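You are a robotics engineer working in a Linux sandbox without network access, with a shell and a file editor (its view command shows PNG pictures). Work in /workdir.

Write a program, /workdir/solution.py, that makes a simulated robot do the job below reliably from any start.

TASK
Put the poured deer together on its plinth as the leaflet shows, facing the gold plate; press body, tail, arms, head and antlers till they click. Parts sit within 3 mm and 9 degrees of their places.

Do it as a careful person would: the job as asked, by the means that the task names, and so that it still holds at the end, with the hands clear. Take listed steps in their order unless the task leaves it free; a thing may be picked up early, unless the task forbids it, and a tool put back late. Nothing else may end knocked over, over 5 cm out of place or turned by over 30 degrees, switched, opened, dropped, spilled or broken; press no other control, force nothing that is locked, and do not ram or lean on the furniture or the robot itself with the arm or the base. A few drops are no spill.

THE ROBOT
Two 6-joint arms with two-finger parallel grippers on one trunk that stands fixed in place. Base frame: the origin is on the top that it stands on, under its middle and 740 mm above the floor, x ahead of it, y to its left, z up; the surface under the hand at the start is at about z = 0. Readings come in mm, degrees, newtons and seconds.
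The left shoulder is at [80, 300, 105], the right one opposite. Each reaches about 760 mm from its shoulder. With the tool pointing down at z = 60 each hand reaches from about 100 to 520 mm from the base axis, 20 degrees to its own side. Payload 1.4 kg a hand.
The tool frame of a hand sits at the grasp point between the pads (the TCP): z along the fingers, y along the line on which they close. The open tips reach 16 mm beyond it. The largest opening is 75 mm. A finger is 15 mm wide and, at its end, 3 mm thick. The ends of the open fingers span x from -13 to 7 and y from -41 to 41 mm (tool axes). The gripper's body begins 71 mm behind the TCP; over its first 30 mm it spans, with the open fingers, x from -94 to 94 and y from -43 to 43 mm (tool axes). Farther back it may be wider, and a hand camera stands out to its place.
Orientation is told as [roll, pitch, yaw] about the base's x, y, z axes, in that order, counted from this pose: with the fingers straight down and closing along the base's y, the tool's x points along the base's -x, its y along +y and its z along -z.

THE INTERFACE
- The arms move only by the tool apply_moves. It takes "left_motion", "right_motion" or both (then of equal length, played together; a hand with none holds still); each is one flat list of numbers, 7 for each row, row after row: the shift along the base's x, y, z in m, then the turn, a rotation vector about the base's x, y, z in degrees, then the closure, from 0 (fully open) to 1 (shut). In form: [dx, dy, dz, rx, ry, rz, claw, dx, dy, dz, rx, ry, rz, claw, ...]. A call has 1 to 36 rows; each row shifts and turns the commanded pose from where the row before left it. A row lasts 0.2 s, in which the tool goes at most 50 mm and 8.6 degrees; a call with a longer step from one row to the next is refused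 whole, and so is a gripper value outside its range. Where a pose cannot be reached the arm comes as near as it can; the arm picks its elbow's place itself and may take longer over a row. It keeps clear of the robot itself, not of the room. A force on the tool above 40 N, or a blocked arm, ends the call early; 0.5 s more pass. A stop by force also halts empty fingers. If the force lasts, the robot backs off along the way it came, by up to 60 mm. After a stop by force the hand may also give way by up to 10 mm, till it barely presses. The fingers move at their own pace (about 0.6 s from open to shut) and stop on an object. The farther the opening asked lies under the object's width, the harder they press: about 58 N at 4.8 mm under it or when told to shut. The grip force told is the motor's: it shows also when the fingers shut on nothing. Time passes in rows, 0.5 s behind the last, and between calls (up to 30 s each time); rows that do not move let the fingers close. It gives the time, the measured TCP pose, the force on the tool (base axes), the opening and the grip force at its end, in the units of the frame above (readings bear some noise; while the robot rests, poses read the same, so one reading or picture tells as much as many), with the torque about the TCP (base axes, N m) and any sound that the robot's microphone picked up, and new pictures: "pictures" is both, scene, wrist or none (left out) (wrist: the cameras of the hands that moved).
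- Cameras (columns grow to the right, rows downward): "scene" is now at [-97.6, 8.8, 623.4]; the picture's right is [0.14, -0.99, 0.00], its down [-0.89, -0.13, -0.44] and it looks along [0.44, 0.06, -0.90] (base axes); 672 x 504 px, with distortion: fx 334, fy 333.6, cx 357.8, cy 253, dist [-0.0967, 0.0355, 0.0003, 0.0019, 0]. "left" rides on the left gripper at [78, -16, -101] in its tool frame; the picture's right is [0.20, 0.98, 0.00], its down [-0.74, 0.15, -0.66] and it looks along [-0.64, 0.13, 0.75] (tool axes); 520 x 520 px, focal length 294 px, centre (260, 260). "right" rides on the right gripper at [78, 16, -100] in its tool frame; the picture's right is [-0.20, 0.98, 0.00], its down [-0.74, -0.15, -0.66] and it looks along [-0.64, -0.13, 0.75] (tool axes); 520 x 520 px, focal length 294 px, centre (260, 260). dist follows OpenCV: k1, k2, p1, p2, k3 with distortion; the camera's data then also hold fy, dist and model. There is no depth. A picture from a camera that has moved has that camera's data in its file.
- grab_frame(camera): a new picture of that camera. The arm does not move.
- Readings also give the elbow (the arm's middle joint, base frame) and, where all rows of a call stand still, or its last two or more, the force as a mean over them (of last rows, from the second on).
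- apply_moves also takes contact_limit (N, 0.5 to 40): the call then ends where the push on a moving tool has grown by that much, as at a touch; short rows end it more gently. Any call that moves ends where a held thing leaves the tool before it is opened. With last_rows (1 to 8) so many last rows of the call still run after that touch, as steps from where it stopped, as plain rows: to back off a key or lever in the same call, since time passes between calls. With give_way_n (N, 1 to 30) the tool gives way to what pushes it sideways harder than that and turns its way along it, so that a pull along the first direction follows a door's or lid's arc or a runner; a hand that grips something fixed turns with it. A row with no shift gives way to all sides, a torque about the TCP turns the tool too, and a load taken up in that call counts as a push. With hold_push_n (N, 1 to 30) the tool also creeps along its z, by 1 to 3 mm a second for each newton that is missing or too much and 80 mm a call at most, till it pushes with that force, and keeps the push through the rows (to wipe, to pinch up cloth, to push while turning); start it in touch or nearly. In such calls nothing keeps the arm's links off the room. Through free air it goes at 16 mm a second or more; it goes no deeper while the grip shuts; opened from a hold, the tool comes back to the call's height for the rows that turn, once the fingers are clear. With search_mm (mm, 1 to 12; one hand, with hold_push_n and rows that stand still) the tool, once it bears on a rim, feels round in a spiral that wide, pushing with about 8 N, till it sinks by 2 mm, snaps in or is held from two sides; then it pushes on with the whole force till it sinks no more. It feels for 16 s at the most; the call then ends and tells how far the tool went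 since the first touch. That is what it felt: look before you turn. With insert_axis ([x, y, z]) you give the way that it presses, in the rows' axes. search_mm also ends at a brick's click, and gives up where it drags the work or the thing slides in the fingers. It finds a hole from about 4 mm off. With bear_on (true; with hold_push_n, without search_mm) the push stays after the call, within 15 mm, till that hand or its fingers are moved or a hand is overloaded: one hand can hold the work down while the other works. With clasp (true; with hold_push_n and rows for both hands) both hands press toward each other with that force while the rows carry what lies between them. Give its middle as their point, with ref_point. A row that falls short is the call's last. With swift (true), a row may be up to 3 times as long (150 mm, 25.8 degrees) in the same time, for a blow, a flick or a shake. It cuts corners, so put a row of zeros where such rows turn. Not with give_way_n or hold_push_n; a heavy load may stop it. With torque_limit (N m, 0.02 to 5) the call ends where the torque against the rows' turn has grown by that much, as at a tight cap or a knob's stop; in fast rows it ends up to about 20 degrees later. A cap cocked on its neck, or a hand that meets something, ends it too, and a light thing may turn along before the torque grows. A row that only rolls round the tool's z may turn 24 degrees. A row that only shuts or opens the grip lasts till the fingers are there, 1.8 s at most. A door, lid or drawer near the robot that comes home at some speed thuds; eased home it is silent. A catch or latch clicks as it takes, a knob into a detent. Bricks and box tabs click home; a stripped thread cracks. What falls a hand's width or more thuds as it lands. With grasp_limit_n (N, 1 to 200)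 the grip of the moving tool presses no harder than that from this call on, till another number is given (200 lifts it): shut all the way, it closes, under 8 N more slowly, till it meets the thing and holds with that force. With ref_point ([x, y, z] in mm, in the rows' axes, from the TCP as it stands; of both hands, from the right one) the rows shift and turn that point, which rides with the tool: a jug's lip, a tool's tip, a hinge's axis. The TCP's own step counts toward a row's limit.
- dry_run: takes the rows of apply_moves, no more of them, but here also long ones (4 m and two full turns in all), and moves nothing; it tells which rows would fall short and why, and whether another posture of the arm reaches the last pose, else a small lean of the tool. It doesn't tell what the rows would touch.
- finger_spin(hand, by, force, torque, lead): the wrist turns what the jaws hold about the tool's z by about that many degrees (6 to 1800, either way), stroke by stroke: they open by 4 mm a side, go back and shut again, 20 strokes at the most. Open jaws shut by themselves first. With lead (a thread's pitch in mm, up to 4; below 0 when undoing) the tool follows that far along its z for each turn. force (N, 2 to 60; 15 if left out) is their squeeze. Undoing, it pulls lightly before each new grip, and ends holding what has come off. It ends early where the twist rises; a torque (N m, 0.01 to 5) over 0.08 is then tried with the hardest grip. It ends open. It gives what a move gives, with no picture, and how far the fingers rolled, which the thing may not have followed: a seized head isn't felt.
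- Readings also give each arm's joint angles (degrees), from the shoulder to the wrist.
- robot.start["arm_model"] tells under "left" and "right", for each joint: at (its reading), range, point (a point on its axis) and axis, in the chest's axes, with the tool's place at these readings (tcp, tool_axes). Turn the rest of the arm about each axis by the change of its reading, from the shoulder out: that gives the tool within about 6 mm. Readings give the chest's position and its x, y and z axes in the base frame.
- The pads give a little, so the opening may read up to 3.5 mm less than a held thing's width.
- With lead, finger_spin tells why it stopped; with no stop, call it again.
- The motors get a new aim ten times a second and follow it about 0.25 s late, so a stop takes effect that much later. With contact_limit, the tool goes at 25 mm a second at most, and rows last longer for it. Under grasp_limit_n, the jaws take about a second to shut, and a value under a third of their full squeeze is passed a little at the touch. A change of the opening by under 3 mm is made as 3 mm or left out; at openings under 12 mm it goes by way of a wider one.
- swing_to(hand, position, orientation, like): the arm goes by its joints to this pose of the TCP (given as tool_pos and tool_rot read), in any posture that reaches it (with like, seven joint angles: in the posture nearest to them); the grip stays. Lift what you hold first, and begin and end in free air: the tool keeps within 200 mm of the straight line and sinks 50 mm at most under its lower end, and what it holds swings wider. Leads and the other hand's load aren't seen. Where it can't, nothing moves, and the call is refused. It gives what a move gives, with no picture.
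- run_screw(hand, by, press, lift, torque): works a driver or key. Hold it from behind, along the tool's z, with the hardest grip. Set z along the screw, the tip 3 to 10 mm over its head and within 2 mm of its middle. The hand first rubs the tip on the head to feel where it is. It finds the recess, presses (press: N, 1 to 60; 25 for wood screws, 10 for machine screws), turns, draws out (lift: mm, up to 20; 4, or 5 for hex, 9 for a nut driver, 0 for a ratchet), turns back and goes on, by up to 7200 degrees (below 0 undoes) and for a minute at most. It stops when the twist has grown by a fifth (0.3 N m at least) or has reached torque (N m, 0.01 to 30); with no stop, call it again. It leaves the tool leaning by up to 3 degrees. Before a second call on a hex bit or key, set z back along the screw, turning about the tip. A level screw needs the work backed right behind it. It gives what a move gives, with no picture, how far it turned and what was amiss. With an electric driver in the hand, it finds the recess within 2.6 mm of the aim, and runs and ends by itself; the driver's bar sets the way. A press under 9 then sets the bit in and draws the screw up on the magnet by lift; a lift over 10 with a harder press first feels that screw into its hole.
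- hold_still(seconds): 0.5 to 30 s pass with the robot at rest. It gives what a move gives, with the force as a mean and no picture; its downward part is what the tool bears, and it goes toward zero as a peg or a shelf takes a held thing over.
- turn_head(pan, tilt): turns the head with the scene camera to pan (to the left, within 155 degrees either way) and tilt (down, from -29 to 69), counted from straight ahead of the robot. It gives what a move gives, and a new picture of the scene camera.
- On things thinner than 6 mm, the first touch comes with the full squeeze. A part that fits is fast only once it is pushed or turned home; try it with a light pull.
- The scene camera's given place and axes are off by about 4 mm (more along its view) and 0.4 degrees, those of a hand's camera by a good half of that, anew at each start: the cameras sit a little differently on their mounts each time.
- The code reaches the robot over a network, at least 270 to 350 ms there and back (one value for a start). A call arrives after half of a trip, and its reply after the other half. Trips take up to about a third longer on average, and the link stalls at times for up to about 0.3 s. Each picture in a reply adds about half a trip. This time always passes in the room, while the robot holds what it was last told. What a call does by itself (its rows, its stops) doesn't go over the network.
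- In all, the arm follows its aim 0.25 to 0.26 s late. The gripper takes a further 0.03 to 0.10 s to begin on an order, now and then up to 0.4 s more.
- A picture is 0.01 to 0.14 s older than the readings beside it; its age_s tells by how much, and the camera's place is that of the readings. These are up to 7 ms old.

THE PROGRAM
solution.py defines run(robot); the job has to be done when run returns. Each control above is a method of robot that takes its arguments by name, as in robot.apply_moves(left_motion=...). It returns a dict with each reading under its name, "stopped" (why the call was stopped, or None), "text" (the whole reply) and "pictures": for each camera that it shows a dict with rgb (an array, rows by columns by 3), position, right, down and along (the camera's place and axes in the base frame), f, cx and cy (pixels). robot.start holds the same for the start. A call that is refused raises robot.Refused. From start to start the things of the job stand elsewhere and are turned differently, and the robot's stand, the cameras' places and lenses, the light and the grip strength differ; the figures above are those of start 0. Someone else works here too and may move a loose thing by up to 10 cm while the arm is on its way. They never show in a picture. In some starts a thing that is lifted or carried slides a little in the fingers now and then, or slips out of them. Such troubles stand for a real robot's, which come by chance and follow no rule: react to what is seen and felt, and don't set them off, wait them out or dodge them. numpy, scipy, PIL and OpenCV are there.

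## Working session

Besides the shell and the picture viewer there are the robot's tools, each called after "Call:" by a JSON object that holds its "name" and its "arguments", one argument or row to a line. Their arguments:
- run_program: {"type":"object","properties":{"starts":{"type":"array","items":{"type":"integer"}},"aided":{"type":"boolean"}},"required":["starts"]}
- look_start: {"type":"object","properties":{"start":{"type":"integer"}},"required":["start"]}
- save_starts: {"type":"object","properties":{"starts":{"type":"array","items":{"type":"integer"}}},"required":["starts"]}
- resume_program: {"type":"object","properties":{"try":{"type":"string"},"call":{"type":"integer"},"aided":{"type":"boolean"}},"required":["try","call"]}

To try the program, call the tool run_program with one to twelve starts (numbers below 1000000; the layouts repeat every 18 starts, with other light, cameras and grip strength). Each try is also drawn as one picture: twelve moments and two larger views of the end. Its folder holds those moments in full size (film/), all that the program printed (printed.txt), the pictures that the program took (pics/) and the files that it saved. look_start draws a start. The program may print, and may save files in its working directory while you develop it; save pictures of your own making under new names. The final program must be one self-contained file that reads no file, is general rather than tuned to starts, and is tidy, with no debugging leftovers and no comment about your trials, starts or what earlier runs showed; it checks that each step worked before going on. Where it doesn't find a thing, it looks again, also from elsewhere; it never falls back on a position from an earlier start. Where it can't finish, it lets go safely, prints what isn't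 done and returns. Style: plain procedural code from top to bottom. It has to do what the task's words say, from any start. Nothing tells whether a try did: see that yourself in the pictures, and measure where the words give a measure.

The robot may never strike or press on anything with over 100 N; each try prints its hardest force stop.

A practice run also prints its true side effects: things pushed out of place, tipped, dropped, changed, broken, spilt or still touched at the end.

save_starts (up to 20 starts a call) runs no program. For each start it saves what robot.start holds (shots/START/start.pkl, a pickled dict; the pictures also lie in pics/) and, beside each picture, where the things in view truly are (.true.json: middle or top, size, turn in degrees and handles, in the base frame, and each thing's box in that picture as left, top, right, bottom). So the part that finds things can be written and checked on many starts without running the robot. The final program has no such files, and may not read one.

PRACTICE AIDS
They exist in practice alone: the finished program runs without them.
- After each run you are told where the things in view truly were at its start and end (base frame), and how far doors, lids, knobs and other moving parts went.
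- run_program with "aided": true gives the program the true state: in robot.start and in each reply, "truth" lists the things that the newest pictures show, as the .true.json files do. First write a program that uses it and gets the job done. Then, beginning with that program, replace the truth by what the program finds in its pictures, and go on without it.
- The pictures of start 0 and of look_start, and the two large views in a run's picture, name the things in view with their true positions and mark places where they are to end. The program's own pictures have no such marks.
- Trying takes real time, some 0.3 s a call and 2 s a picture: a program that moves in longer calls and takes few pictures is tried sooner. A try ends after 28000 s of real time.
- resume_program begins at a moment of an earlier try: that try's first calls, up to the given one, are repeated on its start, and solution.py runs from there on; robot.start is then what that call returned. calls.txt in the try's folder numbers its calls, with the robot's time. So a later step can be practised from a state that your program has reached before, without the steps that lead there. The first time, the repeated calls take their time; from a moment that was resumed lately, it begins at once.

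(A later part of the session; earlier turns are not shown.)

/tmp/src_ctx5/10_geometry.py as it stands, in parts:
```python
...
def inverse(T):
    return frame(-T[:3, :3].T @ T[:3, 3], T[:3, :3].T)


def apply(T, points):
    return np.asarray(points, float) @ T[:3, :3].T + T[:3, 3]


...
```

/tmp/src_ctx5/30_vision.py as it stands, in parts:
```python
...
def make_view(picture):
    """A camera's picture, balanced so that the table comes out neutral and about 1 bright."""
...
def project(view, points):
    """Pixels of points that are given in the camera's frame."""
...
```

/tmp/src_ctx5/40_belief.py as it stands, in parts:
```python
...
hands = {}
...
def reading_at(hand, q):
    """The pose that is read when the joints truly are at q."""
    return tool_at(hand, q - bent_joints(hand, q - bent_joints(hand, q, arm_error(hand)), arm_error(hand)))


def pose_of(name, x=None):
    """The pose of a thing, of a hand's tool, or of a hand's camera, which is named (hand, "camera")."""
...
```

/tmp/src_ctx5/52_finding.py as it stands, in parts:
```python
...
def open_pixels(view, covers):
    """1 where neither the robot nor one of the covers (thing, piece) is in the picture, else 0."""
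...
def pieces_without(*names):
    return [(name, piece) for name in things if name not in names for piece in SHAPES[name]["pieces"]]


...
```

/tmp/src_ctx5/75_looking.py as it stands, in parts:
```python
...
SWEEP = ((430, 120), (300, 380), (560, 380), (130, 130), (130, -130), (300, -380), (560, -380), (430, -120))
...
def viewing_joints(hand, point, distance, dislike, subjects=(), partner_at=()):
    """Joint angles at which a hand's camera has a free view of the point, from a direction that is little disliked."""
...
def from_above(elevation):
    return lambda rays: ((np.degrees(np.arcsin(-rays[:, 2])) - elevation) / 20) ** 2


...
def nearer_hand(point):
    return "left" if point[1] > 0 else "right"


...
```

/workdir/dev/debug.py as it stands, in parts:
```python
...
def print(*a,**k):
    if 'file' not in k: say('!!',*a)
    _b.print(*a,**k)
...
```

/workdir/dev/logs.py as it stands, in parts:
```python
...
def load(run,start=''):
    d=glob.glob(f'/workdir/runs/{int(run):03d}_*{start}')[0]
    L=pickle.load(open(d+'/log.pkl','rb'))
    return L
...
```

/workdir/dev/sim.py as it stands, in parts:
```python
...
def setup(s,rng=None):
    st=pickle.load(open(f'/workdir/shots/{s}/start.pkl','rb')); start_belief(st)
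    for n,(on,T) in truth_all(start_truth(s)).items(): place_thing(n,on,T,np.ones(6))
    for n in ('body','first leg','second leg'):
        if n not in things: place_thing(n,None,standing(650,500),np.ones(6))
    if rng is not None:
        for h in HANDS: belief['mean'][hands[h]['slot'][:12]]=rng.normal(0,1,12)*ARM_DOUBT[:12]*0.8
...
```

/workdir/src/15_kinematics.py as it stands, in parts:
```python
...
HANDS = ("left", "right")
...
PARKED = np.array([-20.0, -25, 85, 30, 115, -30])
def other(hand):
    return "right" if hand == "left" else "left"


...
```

View /workdir/runs/037_start203/film.png

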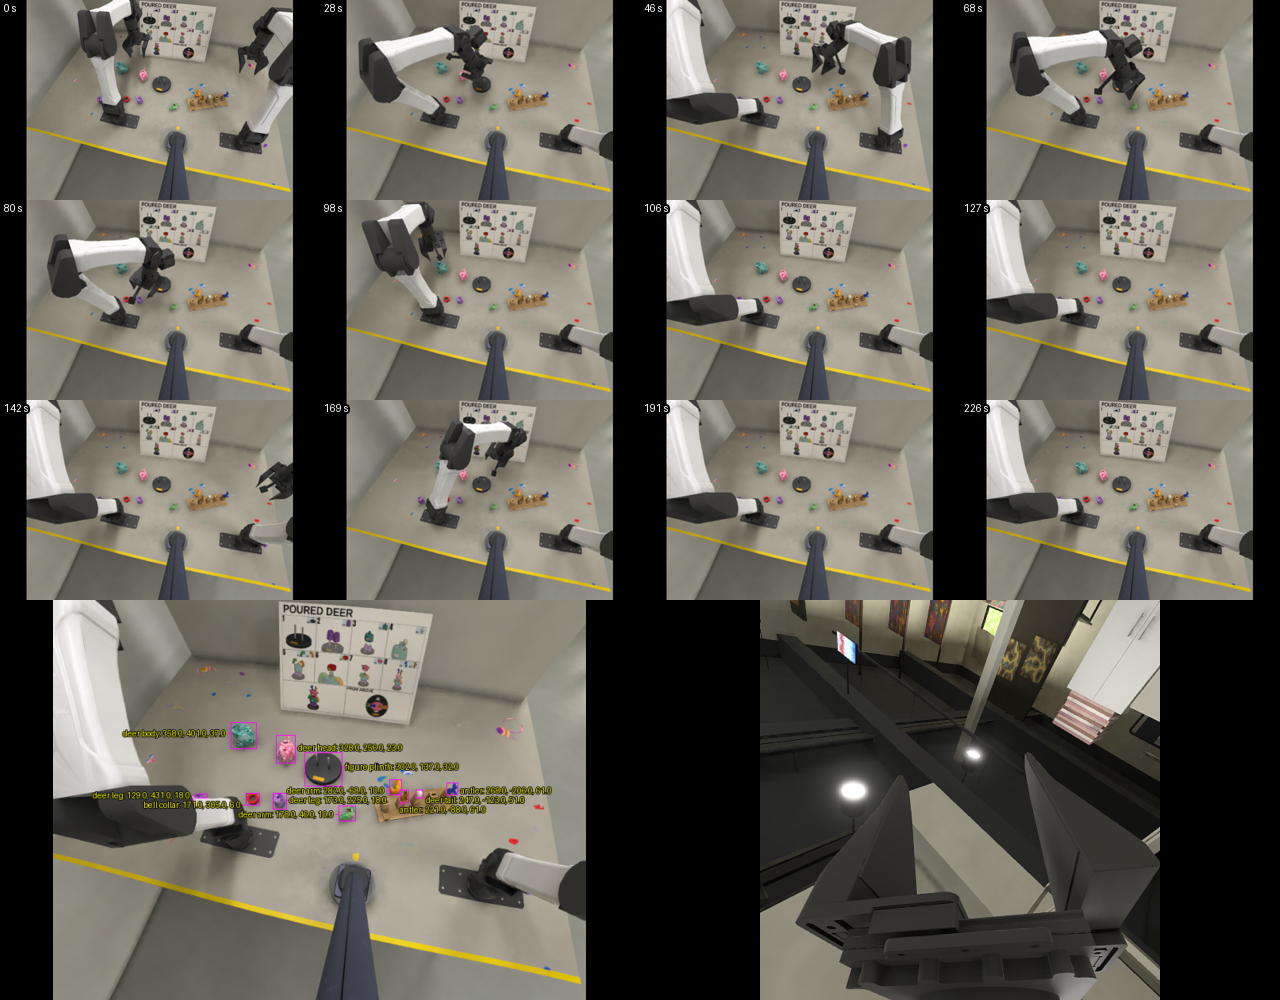

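```bash
cd /workdir; cat src/52_finding.py
```

```text
# ---------------------------------------------------------------- finding things

LOOK_ALIKE = {"gold": ("orange", "brass"), "orange": ("gold", "brass", "wood"), "pink": ("red",), "red": ("pink",),
              "teal": ("blue", "green"), "green": ("teal",), "purple": ("blue", "pink"), "blue": ("purple",), "white": ("steel",)}
EDGE_WORTH = 4  # how many mm of the right colour beside an outline an edge along it is worth


def paint(image, view, points, value, origin=(0, 0)):
    """Fill the outline of those of the points, given in the camera's frame, that lie before it."""
    points = points[points[:, 2] > 10]
    if len(points) > 2:
        hull = cv2.convexHull((project(view, points) - origin).astype(np.float32))
        outward = hull - hull.mean(0)
        hull -= 0.5 * outward / np.maximum(np.linalg.norm(outward, axis=-1, keepdims=True), 1)
        cv2.fillConvexPoly(image, np.round(hull * 8).astype(np.int32), value, shift=3)


def open_pixels(view, covers):
    """1 where neither the robot nor one of the covers (thing, piece) is in the picture, else 0."""
    back, taken = inverse(view["pose"]), np.zeros(view["rgb"].shape[:2], np.uint8)
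    poses = poses_without()
    for name, piece in covers:
        paint(taken, view, apply(back @ poses[name], SHAPES[name]["corners"][piece["index"]]), 1)
    for hand in HANDS:
        for shape, _, T in fingers_of(hand):
            corners = apply(back @ pose_of(hand) @ T, shape["corners"])
            for piece in shape["pieces"]:
                paint(taken, view, corners[piece["index"]], 1)
        for *centre, radius in np.vstack([balls_now(hand)[ON_FINGERS:], (*arm_base(hand), 50)]):
            centre = apply(back, centre)
            if centre[2] > 1.5 * radius and np.hypot(*centre[:2]) < 1.6 * centre[2]:
                size = radius * view["focal"][0] / centre[2]
                cv2.circle(taken, tuple(np.round(project(view, centre)).astype(int).tolist()), int(size), 1, -1)
    return 1.0 - cv2.dilate(taken, np.ones((3, 3), np.uint8)).astype(np.float32)


def pieces_without(*names):
    return [(name, piece) for name in things if name not in names for piece in SHAPES[name]["pieces"]]


def has_fallen(name):
    return things.get(name, {}).get("fallen", False)


def pixels_per_mm(view, point):
    return view["focal"][0] / max(apply(inverse(view["pose"]), point)[2], 80)


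def whiteness(view, reach):
    """How much each pixel is part of a colourless patch that ends, all round and within reach pixels, at an edge toward darker."""
    down, right = np.gradient(np.log(cv2.GaussianBlur(view["rgb"].min(2) + 0.1, (0, 0), 1.2)))
    reach, ends = int(reach), []
    for x, y, _ in ring(0, 1, n=12):
        ray = cv2.line(np.zeros((2 * reach + 1,) * 2, np.uint8), (reach, reach), (round(reach * (1 + x)), round(reach * (1 + y))), 1)
        ends.append(cv2.dilate(np.clip(-(x * right + y * down) / 0.016 - 0.5, 0, 1), ray))
    enclosed = np.clip(2 * np.sort(ends, axis=0)[:4].mean(0) - 0.5, 0, 1)
    return enclosed * likeness(1.4 * view["rgb"] / view["rgb"].max(2, keepdims=True), "white") * (view["rgb"].max(2) > 0.5)


def edge_directions(image, faint):
    """Two pictures that tell the direction of an image's edges, whichever side is the brighter, and fade out at faint slopes."""
    down, right = np.gradient(np.atleast_3d(cv2.GaussianBlur(image, (0, 0), 1.0)), axis=(0, 1))
    doubled = ((right + 1j * down) ** 2).mean(2)
    doubled /= np.abs(doubled) + faint ** 2
    return np.dstack([doubled.real, doubled.imag]).astype(np.float32)


def evidence_for(view, name, ground=None):
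    """For each colour of a thing, how far each pixel speaks for it (up to 0.5) or against it. Other things but the ground hide it.

    For a fallen part, only what is new in the head's picture counts, and in a hand's picture its "edges" count too.
    """
    covers, main = pieces_without(name, ground), colour_of(name)
    free = open_pixels(view, covers)
    colours = dict.fromkeys(piece["colour"] for piece in SHAPES[name]["pieces"] if piece["colour"] != "steel")
    likes = {colour: likeness(view["rgb"], colour or main) for colour in colours}
    if "white" in likes:
        eye = view["pose"][:3, 3]
        distance = min(np.linalg.norm(eye - pose_of(name if name in things else None)[:3, 3]), max(1.2 * eye[2], 260))
        likes["white"] = whiteness(view, 26 * view["focal"][0] / distance)
    if has_fallen(name):
        likes[main] = likes[main] * view.get("changed", 1)
    evidence = {colour: free * (like - 0.5) * (1 if colour else -1) for colour, like in likes.items()}
    if has_fallen(name):
        unmistakable = open_pixels(view, [cover for cover in covers if cover[1]["colour"] in (None, main, *LOOK_ALIKE.get(main, ()))])
        evidence[main] += (1 - free) * unmistakable * np.maximum(likes[main] - 0.5, 0)
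    if (has_fallen(name) or main == "white") and "changed" not in view:
        evidence["edges"] = free[..., None] * edge_directions(np.log(view["rgb"]), 0.02)
    return {colour: image.astype(np.float32) for colour, image in evidence.items()}


def colour_fit(view, evidence, name, pose, radius):
    """How well a thing at pose explains the picture's colours when shifted by up to radius pixels: gain, area, shift."""
    shape, T = SHAPES[name], inverse(view["pose"]) @ pose
    corners = apply(T, shape["corners"])
    pixels = project(view, corners)
    low, high = np.floor(pixels.min(0)).astype(int) - 2, np.ceil(pixels.max(0)).astype(int) + 3
    size = np.array(view["rgb"].shape[1::-1])
    if corners[:, 2].min() < 20 or (high < 0).any() or (low > size).any() or (high - low).max() > 700:
        return -np.inf, 1, np.zeros(2)
    colours, eye = [colour for colour in evidence if colour != "edges"], inverse(T)[:3, 3]
    labels = np.zeros((high - low)[::-1], np.uint8)
    main = [piece for piece in shape["pieces"] if piece["colour"] == colours[0]]
    under, over = [], []
    for piece in shape["pieces"]:
        if piece["colour"] in colours[1:]:
            nearest = shape["corners"][piece["index"][np.argmin(corners[piece["index"], 2])]][None]
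            enter, leave = ray_span(main[0]["planes"], eye, nearest)
            (under if enter[0] < min(leave[0], 1 - 2 / np.linalg.norm(eye)) else over).append(piece)
    for piece in under + main + over:
        paint(labels, view, corners[piece["index"]], colours.index(piece["colour"]) + 1, low)
    stencils = {colour: (labels == number + 1).astype(np.float32) for number, colour in enumerate(colours)}
    if "edges" in evidence:
        worth = EDGE_WORTH * view["focal"][0] / T[2, 3]
        stencils["edges"] = np.float32(worth / 2) * edge_directions((labels > 0).astype(np.float32), 0.3)
    gain = 0
    for colour, stencil in stencils.items():
        window = cv2.warpAffine(evidence[colour], np.c_[np.eye(2), radius - low], tuple((high - low + 2 * radius).tolist()))
        gain = gain + cv2.matchTemplate(window, stencil, cv2.TM_CCORR)
    _, best, _, at = cv2.minMaxLoc(gain)
    return best, max((labels > 0).sum(), 1), np.array(at) - radius


def shifted_to(view, name, pose, pixel):
    """The pose slid along the table until the thing's middle shows at the pixel."""
    middle = middle_of(name, pose)
    return frame(pixel_at_height(view, pixel, middle[2]) - middle) @ pose


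def fit_on_table(view, evidence, name, poses, radius):
    """The best of the poses, each slid to where it fits best: gain, area and pose."""
    fits = [(*colour_fit(view, evidence, name, pose, radius), pose) for pose in poses]
    gain, area, shift, pose = max(fits, key=lambda fit: fit[0])
    pixel = project(view, apply(inverse(view["pose"]), middle_of(name, pose)))
    return gain, area, shifted_to(view, name, pose, pixel + shift)


def turned(name, pose, angle):
    middle = middle_of(name, pose)
    return frame(middle) @ standing(0, 0, 0, angle) @ frame(-middle) @ pose


def could_lie_at(name, pose):
    """Tells whether a pose is on the table and clear of the robot's trunk and feet."""
    x, y, _ = middle_of(name, pose)
    near_robot = min(np.hypot(x, y), np.hypot(x - 60, abs(y) - 300)) < (70 if name in PLACES else 100)
    return (-80 if has_fallen(name) else 20) < x < BOOTH[0] and abs(y) < BOOTH[1] and not near_robot


def sightings(view, name):
    """Poses on the table that would explain a patch of the thing's colour, with their merit (0 to 1), best first."""
    evidence, found = evidence_for(view, name), []
    main = evidence[colour_of(name)]
    patches = cv2.morphologyEx((main > 0.05).astype(np.uint8), cv2.MORPH_CLOSE, np.ones((3, 3), np.uint8))
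    count, labels, stats, centres = cv2.connectedComponentsWithStats(patches)
    rests = [rest_pose(name, up) for up in RESTS[kind_of(name)]]
    for patch in np.argsort(-stats[1:, cv2.CC_STAT_AREA])[:12] + 1:
        first = shifted_to(view, name, rests[0], centres[patch])
        area = colour_fit(view, evidence, name, first, 0)[1]
        if not could_lie_at(name, first) or not (0.1 if has_fallen(name) else 0.25) < stats[patch, cv2.CC_STAT_AREA] / area < 6:
            continue
        radius, fits = int(0.25 * np.sqrt(area)) + 2, []
        for rest in rests:
            pose = shifted_to(view, name, rest, centres[patch])
            for angles, within in ((range(0, 360, 60), 2 * radius), (range(0, 360, 15), radius), ((0, -4, 4, -8, 8), 3)):
                round_about = kind_of(name) == "leg" and abs(rest[2, 2]) > 0.9
                poses = [pose] if round_about else [turned(name, pose, angle) for angle in angles]
                gain, area, pose = fit_on_table(view, evidence, name, poses, within)
            for length in (30, 30, 30, 12) if name == "rack" else ():
                gain, area, pose = fit_on_table(view, evidence, name, [pose @ standing(x, 0) for x in (0, -length, length)], 4)
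            unusual = rest[2, 2] < 0.99 and kind_of(name) not in PEGGED
            fits.append((gain * (1 - unusual * (0.02 if has_fallen(name) else 0.25)), area, pose))
        gain, area, pose = max(fits, key=lambda fit: fit[0])
        if could_lie_at(name, pose):
            found.append((2 * gain / max(area, (area + stats[patch, cv2.CC_STAT_AREA]) / 2), pose))
    return sorted(found, key=lambda sighting: -sighting[0])


def free_posts(name):
    """The poses in which a part can stand in the posts of the rack that hold no other part."""
    others = np.array([apply(inverse(pose_of("rack")), pose[:3, 3]) for pose in poses_without(name).values()])
    return [pose for pose in post_poses(name) if np.linalg.norm(others - pose[:3, 3], axis=1).min() > 25]


def likeliest_post(view, name):
    """The post and turn in the rack that best explain a part's colour."""
    evidence, rack = evidence_for(view, name, "rack"), pose_of("rack")
    return max(free_posts(name), key=lambda pose: colour_fit(view, evidence, name, rack @ pose, 4)[0])


def crossing(views, pixels):
    """The point that lies nearest to the lines of sight through a pixel of each view."""
    eyes, rays = np.array([(view["pose"][:3, 3], pixel_ray(view, pixel)) for view, pixel in zip(views, pixels)]).transpose(1, 0, 2)
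    across = np.eye(3) - rays[:, :, None] * rays[:, None]
    return np.linalg.lstsq(np.vstack(across), np.einsum("nij,nj->ni", across, eyes).ravel(), rcond=None)[0]


def resting_points(name, near):
    """Points on a grid about near at which the middle of a part could lie, on the table or on other things."""
    x, y = np.meshgrid(*[np.arange(-100, 101, 4) + at for at in near[:2]])
    points = np.concatenate([np.c_[x.ravel(), y.ravel(), np.full(x.size, z)] for z in range(4, 240, 4)])
    sizes = np.ptp(SHAPES[name]["corners"], axis=0)
    gaps = gaps_to_things(np.c_[points, np.zeros(len(points))][:, None], poses_without(name), sizes.max())
    return points[(gaps > -12) & (gaps < 0.55 * sizes.max())]


def colour_shares(view, name, points, slack):
    """For each point, how much of a part's colour shows about it, or about a point up to slack mm from it (0 to 1)."""
    scale = pixels_per_mm(view, middle_of(name, pose_of(name)))
    width = np.sort(np.ptp(SHAPES[name]["corners"], axis=0))[:2].mean() * 0.8
    shares = cv2.blur(np.maximum(2 * view["evidence"][colour_of(name)], 0), (int(width * scale) | 1,) * 2)
    shares = cv2.dilate(shares, np.ones((int(2 * slack * scale) | 1,) * 2, np.uint8))
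    return map_coordinates(shares, project(view, apply(inverse(view["pose"]), points))[:, ::-1].T, order=1)


def fit_in_space(views, name, R, middle, reach):
    """How well a part turned by R explains all the views when shifted by up to reach mm: gain (mm^2), R and its middle."""
    pose, gain, pixels = frame(middle, R) @ frame(-middle_of(name, np.eye(4))), 0, []
    for view in views:
        point = apply(inverse(view["pose"]), middle)
        scale = pixels_per_mm(view, middle)
        best, _, shift = colour_fit(view, view["evidence"], name, pose, int(reach * scale) + 1)
        gain += max(best, 0) / scale ** 2
        pixels.append(project(view, point) + shift)
    return gain, R, crossing(views, pixels)


def sightings_in_space(views, name, middle):
    """The poses near the point middle, any way up, that explain several views best and are unlike each other; each with its merit."""
    chance = np.random.default_rng(0)
    turns = [about(2, yaw) @ rest_pose(name, up)[:3, :3] for up in RESTS[kind_of(name)] for yaw in range(0, 360, 15)]
    fits = [fit_in_space(views, name, R, middle, 12) for R in [*turns, *Rotation.random(600, random_state=chance).as_matrix()]]
    for keep, swing, reach in ((30, 10, 6), (18, 6, 4), (12, 3.5, 2.5), (8, 2, 2)):
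        starts, fits = unlike_fits(name, fits)[:keep], []
        for _, R, middle in starts:
            fit = fit_in_space(views, name, R, middle, reach)
            for _ in range(10):
                trial = fit_in_space(views, name, turn(chance.normal(0, swing, 3)) @ fit[1], fit[2], reach)
                fit = max(fit, trial, key=lambda fit: fit[0])
            fits.append(fit)
    fits = unlike_fits(name, fits)[:5]
    return [(gain / (fits[0][0] + 1), frame(middle, R) @ frame(-middle_of(name, np.eye(4)))) for gain, R, middle in fits]


def unlike_fits(name, fits):
    """The fits, best first, without those that are turned much like a better one."""
    kept = []
    for fit in sorted(fits, key=lambda fit: -fit[0])[:150]:
        if not any(lie_alike(name, frame(R=fit[1]), frame(R=better[1])) for better in kept):
            kept.append(fit)
    return kept


def lie_alike(name, a, b):
    step = difference(a, b)
    if kind_of(name) == "leg":
        step[3:] = angle_between(a[:3, 2], b[:3, 2]), 0, 0
    if name == "collar" and a[:3, 2] @ b[:3, 2] < 0:
        step = difference(a, b @ COLLAR_OVER)
    if name == "rack":
        step[5] = wrapped(2 * step[5]) / 2
    return np.linalg.norm(step[:3]) < 30 and np.linalg.norm(step[3:]) < 25


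def bore_vote(view, T):
    """Above 0 if a picture says that the collar, taken to be at T in the camera's frame, is the other way up.

    Only its underside has a chamfer, which widens the bore there.
    """
    eye, rims = inverse(T)[:3, 3], []
    top = eye[2] > 6
    for side, radii in ((0, np.linspace(7.5, 12.5, 51)), (180, np.linspace(18.3, 13.3, 51))):
        points = radii[:, None, None] * about(2, heading(eye) + side + np.arange(-30, 31, 3))[..., 0] + (0, 0, 12 * top)
        rgb = sample(view["rgb"], project(view, apply(T, points)))
        red = np.median(rgb[..., 0] - rgb[..., 1:].mean(-1), axis=1)
        beside, on = red[:8].mean(), red[-8:].mean()
        if on - beside < 0.2 or not 0.5 < abs(unit(eye)[2]) < 0.92:
            return 0
        rims.append(radii[-1] + (radii[0] - radii[-1]) * np.clip((red - beside) / (on - beside), 0, 1).mean())
    return np.clip(sum(rims) - 15.8 - 9.83, -0.4, 0.4) * (1 if top else -1)


def sighting_of_leaflet(view):
    """The pose at which the rim of the leaflet lies best on edges of the picture, and its merit."""
    grey = np.log(cv2.GaussianBlur(view["rgb"].mean(2), (0, 0), 1.0))
    slopes = np.dstack(np.gradient(grey)[::-1]) * open_pixels(view, pieces_without("leaflet"))[..., None]
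    rim = np.vstack([np.linspace(a, b, 14)[1:-1] for a, b in zip(LEAFLET_RIM, np.roll(LEAFLET_RIM, -1, 0))])
    best, steps = np.array([600.0, 0, -90]), (np.arange(-200, 201, 6), np.arange(-480, 481, 6), np.arange(-36, 37, 2))
    for blur in (1.5, 0.5):
        strength = cv2.GaussianBlur(np.clip(np.abs(slopes) / 0.025, 0, 1).astype(np.float32), (0, 0), blur)
        spots, fits = np.array(list(product(best[0] + steps[0], best[1] + steps[1], [0]))), []
        for yaw in best[2] + steps[2]:
            points = apply(inverse(view["pose"]), spots[:, None] + rim @ about(2, yaw).T)
            met = cv2.remap(strength, project(view, points).astype(np.float32), None, cv2.INTER_LINEAR).reshape(len(spots), 4, -1, 2)
            merit = (met[:, ::2, :, 1].mean((1, 2)) + met[:, 1::2, :, 0].mean((1, 2))) / 2
            fits.append((merit.max(), np.r_[spots[merit.argmax(), :2], yaw]))
        merit, best = max(fits, key=lambda fit: fit[0])
        steps = (np.arange(-8, 9, 2), np.arange(-8, 9, 2), np.arange(-2, 2.1, 0.5))
    return merit, standing(*best[:2], 0, best[2])
```

```bash
cd /workdir; export OMP_NUM_THREADS=1 OPENBLAS_NUM_THREADS=1; sed -n 1,45p src/30_vision.py; cat > dev/t36.py <<'E'
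exec(open('/workdir/dev/sim.py').read().split("if __name__")[0])
s=int(sys.argv[1]); setup(s); st=pickle.load(open(f'/workdir/shots/{s}/start.pkl','rb'))
V={c:make_view(p) for c,p in st['pictures'].items()}
if len(sys.argv)>2: SWEEP=eval(sys.argv[2])
xs,ys=np.arange(680,-30,-30),np.arange(630,-631,-20); grid=np.array(list(product(xs,ys,[12])),float)
def shown(v,far=9999):
    p=apply(inverse(v['pose']),grid); ok=(p[:,2]>60)&(np.linalg.norm(p,axis=1)<far)
    return ok&(map_coordinates(open_pixels(v,pieces_without()),project(v,np.where(ok[:,None],p,(0,0,1)))[:,::-1].T,order=1)>0.9)
def at(h,q): hands[h]['read']=reading_at(h,q)
for h in HANDS: at(h,PARKED)
S0=shown(V['scene']); S=S0.copy(); H=np.zeros(len(grid),int)
for x,y in SWEEP:
    p=np.array([x,y,0.]); h=nearer_hand(p); at(other(h),PARKED); q=viewing_joints(h,p,280,from_above(65),[])
    if q is None: print('none',x,y); continue
    at(h,q); H+=shown({**V[h],'pose':pose_of((h,'camera'))},480); S|=shown(V['scene'])
c=np.where(H>0,np.where(S0,'.',','),np.where(S0,'s',np.where(S,'S','#'))).reshape(len(xs),-1)
for x,r in zip(xs,c): print('%4d '%x+''.join(r))
E
python dev/t36.py 5
```

```text
# ---------------------------------------------------------------- pictures

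# Hue, its tolerance, and the saturations at which a pixel begins to count and counts fully.
TINTS = {
    "red": (-2, 14, 0.30, 0.55),
    "orange": (35, 17, 0.30, 0.60),
    "gold": (41, 14, 0.42, 0.65),
    "brass": (44, 20, 0.16, 0.34),
    "wood": (34, 11, 0.14, 0.28),
    "green": (118, 36, 0.07, 0.20),
    "teal": (184, 26, 0.06, 0.17),
    "blue": (230, 16, 0.25, 0.50),
    "purple": (269, 24, 0.08, 0.22),
    "pink": (-28, 24, 0.05, 0.15),
}


def make_view(picture):
    """A camera's picture, balanced so that the table comes out neutral and about 1 bright."""
    rgb = picture["rgb"].astype(np.float32) + 4
    some = rgb[::4, ::4].reshape(-1, 3)
    plain = some[(some.max(1) < 1.45 * some.min(1)) & (some.mean(1) > 90) & (some.max(1) < 250)]
    if len(plain) < 50:
        plain = some
    level = plain.mean(1, keepdims=True)
    rgb /= (np.median(plain / level, axis=0) * np.median(level)).astype(np.float32)
    broad = cv2.medianBlur(np.clip(rgb[::8, ::8].mean(2) * 128, 0, 255).astype(np.uint8), 15)
    broad = cv2.GaussianBlur(np.maximum(broad / np.float32(128), 1), (0, 0), 3)
    rgb /= cv2.resize(broad, rgb.shape[1::-1])[..., None]
    axes = np.array([picture["right"], picture["down"], picture["along"]], float).T
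    return {
        "rgb": rgb,
        "pose": frame(picture["position"], Rotation.from_matrix(axes).as_matrix()),
        "focal": np.array([picture["f"], picture.get("fy", picture["f"])]),
        "centre": np.array([picture["cx"], picture["cy"]]) - 0.5,
        "dist": picture.get("dist"),
    }


def project(view, points):
    """Pixels of points that are given in the camera's frame."""
    p = points[..., :2] / np.maximum(points[..., 2:], 1.0)
    if view["dist"] is not None:
        k1, k2, p1, p2, k3 = view["dist"]
        x, y = np.moveaxis(np.clip(p, -1.6, 1.6), -1, 0)
none 130 130
none 130 -130
 680 ss..........,,,,,,##################,,.......ssss...........s###
 650 ss...........,,,,###################,.......................s###
 620 sss..........,,,,###################,......................ss###
 590 ssss..........,,####################,.....................sss###
 560 sssss.........,,####################,.......................s###
 530 ssss..s........,#####################.......................s###
 500 ss.....s.......#,,,,###,,,,,,,,,,,,,........................s###
 470 ........ss..................................................s###
 440 ........ss..................................................,###
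 410 .........###................................................,###
 380 .........,####....,.........................................,###
 350 ..........####....##....##,.................................,###
 320 ...........,,....s###.,#####........s......,................####
 290 s.....................,#####..sss.s#s..####,s..............s####
 260 SS,....................#####sssssss#########..s..........sss####
 230 SSS,,,.................ssssssssss#########s.............ssss####
 200 SSSSSSSsss..........,sssssssss#ss######...............ssssss####
 170 SSSSSSSSSS###sss##.s##ss..sss##s..#sssss............###SSSSS####
 140 SSSSSSSSS#######sssssssss.ssssssssssssssssssss..,,,##SSSSSSS####
 110 SSSSSSSSSS########sssssssssssssssssssssssssssss######SSSSSSS####
  80 SSSSSSSSSSS#######sssssssssssssssssssssssssssss######SSSSSS#####
  50 SSSSSSSSSSSS#####ssssssssssssssssssssssssssssss#####SSSSSSS#####
  20 SSSSSSSSSSSSsssssssssssssssssssssssssssssssssssssssssSSSSSS#####
 -10 SSSSSSSSSSSssssssssssssssssssssssssssssssssssssssssssssSSSS#####
```

```bash
cd /workdir; export OMP_NUM_THREADS=1 OPENBLAS_NUM_THREADS=1; sed -i 's/q=viewing_joints(h,p,280,from_above(65),\[\])/q=viewing_joints(h,p,int(sys.argv[3]),from_above(int(sys.argv[4])),[])/' dev/t36.py; S="((430,120),(300,380),(560,380),(110,470),(170,280),(110,110),(110,-110),(170,-280),(110,-470),(300,-380),(560,-380),(430,-120))"; python dev/t36.py 5 $S 200 60;  python dev/t36.py 3 $S 200 50
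```

```text
none 170 -280
 680 sss.......ss,,,,###################,,,ssssssss.........sssss.,,,
 650 sss..........,,,###################,,.....ssss.........s.....,,#
 620 sss..........,,,####################,......sss...............,,#
 590 sss...........,,####################,......sss...............,##
 560 sss...........,,####################,......sss...............,##
 530 s.....s........######################.....ssss...............###
 500 ......ssss.....,,####,,,,,,,,,,,,,,,......ss................s###
 470 ...................ss.................................ss..sss###
 440 ....................s......................................s####
 410 .........,,,.......ss......................................s####
 380 .........,####....#sss......................................,###
 350 s.........####...s##s...##,.....s...........................####
 320 ss.........,,...ss###.######...ssss.....ss.#s...............,,,,
 290 ss....................######....sss#ss.#####ss.............s##,,
 260 SSS..................ss####,.....ss#########sss...........ss####
 230 SSS,,,..............s...........s#########ssssss...........s##,,
 200 ,,,,,,,.............,.........,..,####,.....ssss............,,,,
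 170 ,,,,,,,,,,,,,...##..##.......##...,..........ssss...,,,,,,,,,,,,
 140 ,,,,,,,,,,#,,,,,............................ssss###,,,,,,,,,,,,,
 110 SSSS,,,,,,#,,,,,,,.........................ssss####,,,,,,,,,,,,,
  80 SS,,,,,,,,,,,,,,,#ssss....................sssss####,,,,,,,,,,,,,
  50 ,,,,,,,,,,,,,,,,,ssssss.......s..........ssssss####,,,,,,,,#####
  20 ,,,,,,,,,,,,.....ssssss.................sssssssssss..,,,,,,,,,##
 -10 ,,,,,,,,S,,......ssssss................sssssssssssss...,,,,,,,,,
none 170 280
none 170 -280
 680 ......................######################,,.......ss.........
 650 ....................ss#######################.......s...........
 620 s..................ssss#####################,...................
 590 ss................sss..#####################,...................
 560 ss...............####s.,,###################....................
 530 sss..............,####.......s...............................sss
 500 ssss..............###,............##..........................ss
 470 sssss...............,.............#,...........#................
 440 ssssss.........................................,#..............s
 410 ..sssss........ss..................##..........................s
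 380 .....ss........s..............s##..#.....ss......s..............
 350 .......s.....##s.............sssss.....,...................ss...
 320 ............,###...............sss.########...,...........ssss..
 290 .............##,.....s...........ss###########..................
 260 s....................s.............,#########,..................
 230 Sss...............sss......##...........##ssss..................
 200 SSSS..........ssssss.....#####s..........ssssssss.............,,
 170 SSSSSSS...,,.sssssss.....######...........ssssssss...,....,,,,,,
 140 ,,,,,,,,,,,,,###ssss......####............sssssss#,,,,,,,,,,,,,,
 110 ,,,,,,,,,,,,,,###ssss......................ssss####,,,,,,,,,,,,,
  80 ,,,,,,,,,,,,,,####ssss.....................sss#####,,,,,,,,,,,,,
  50 ,,,,,,,,,,,,,,###sssss.....................ssss####,,,,,,,,,S###
  20 ,,,,,,,,,,,,,..ssssssss............ss.......sssssss,,,,,,,,,,,##
 -10 ,,SSS,,,,,,....sssssssss....................ssssssss.,,,,,,,,,,,
```

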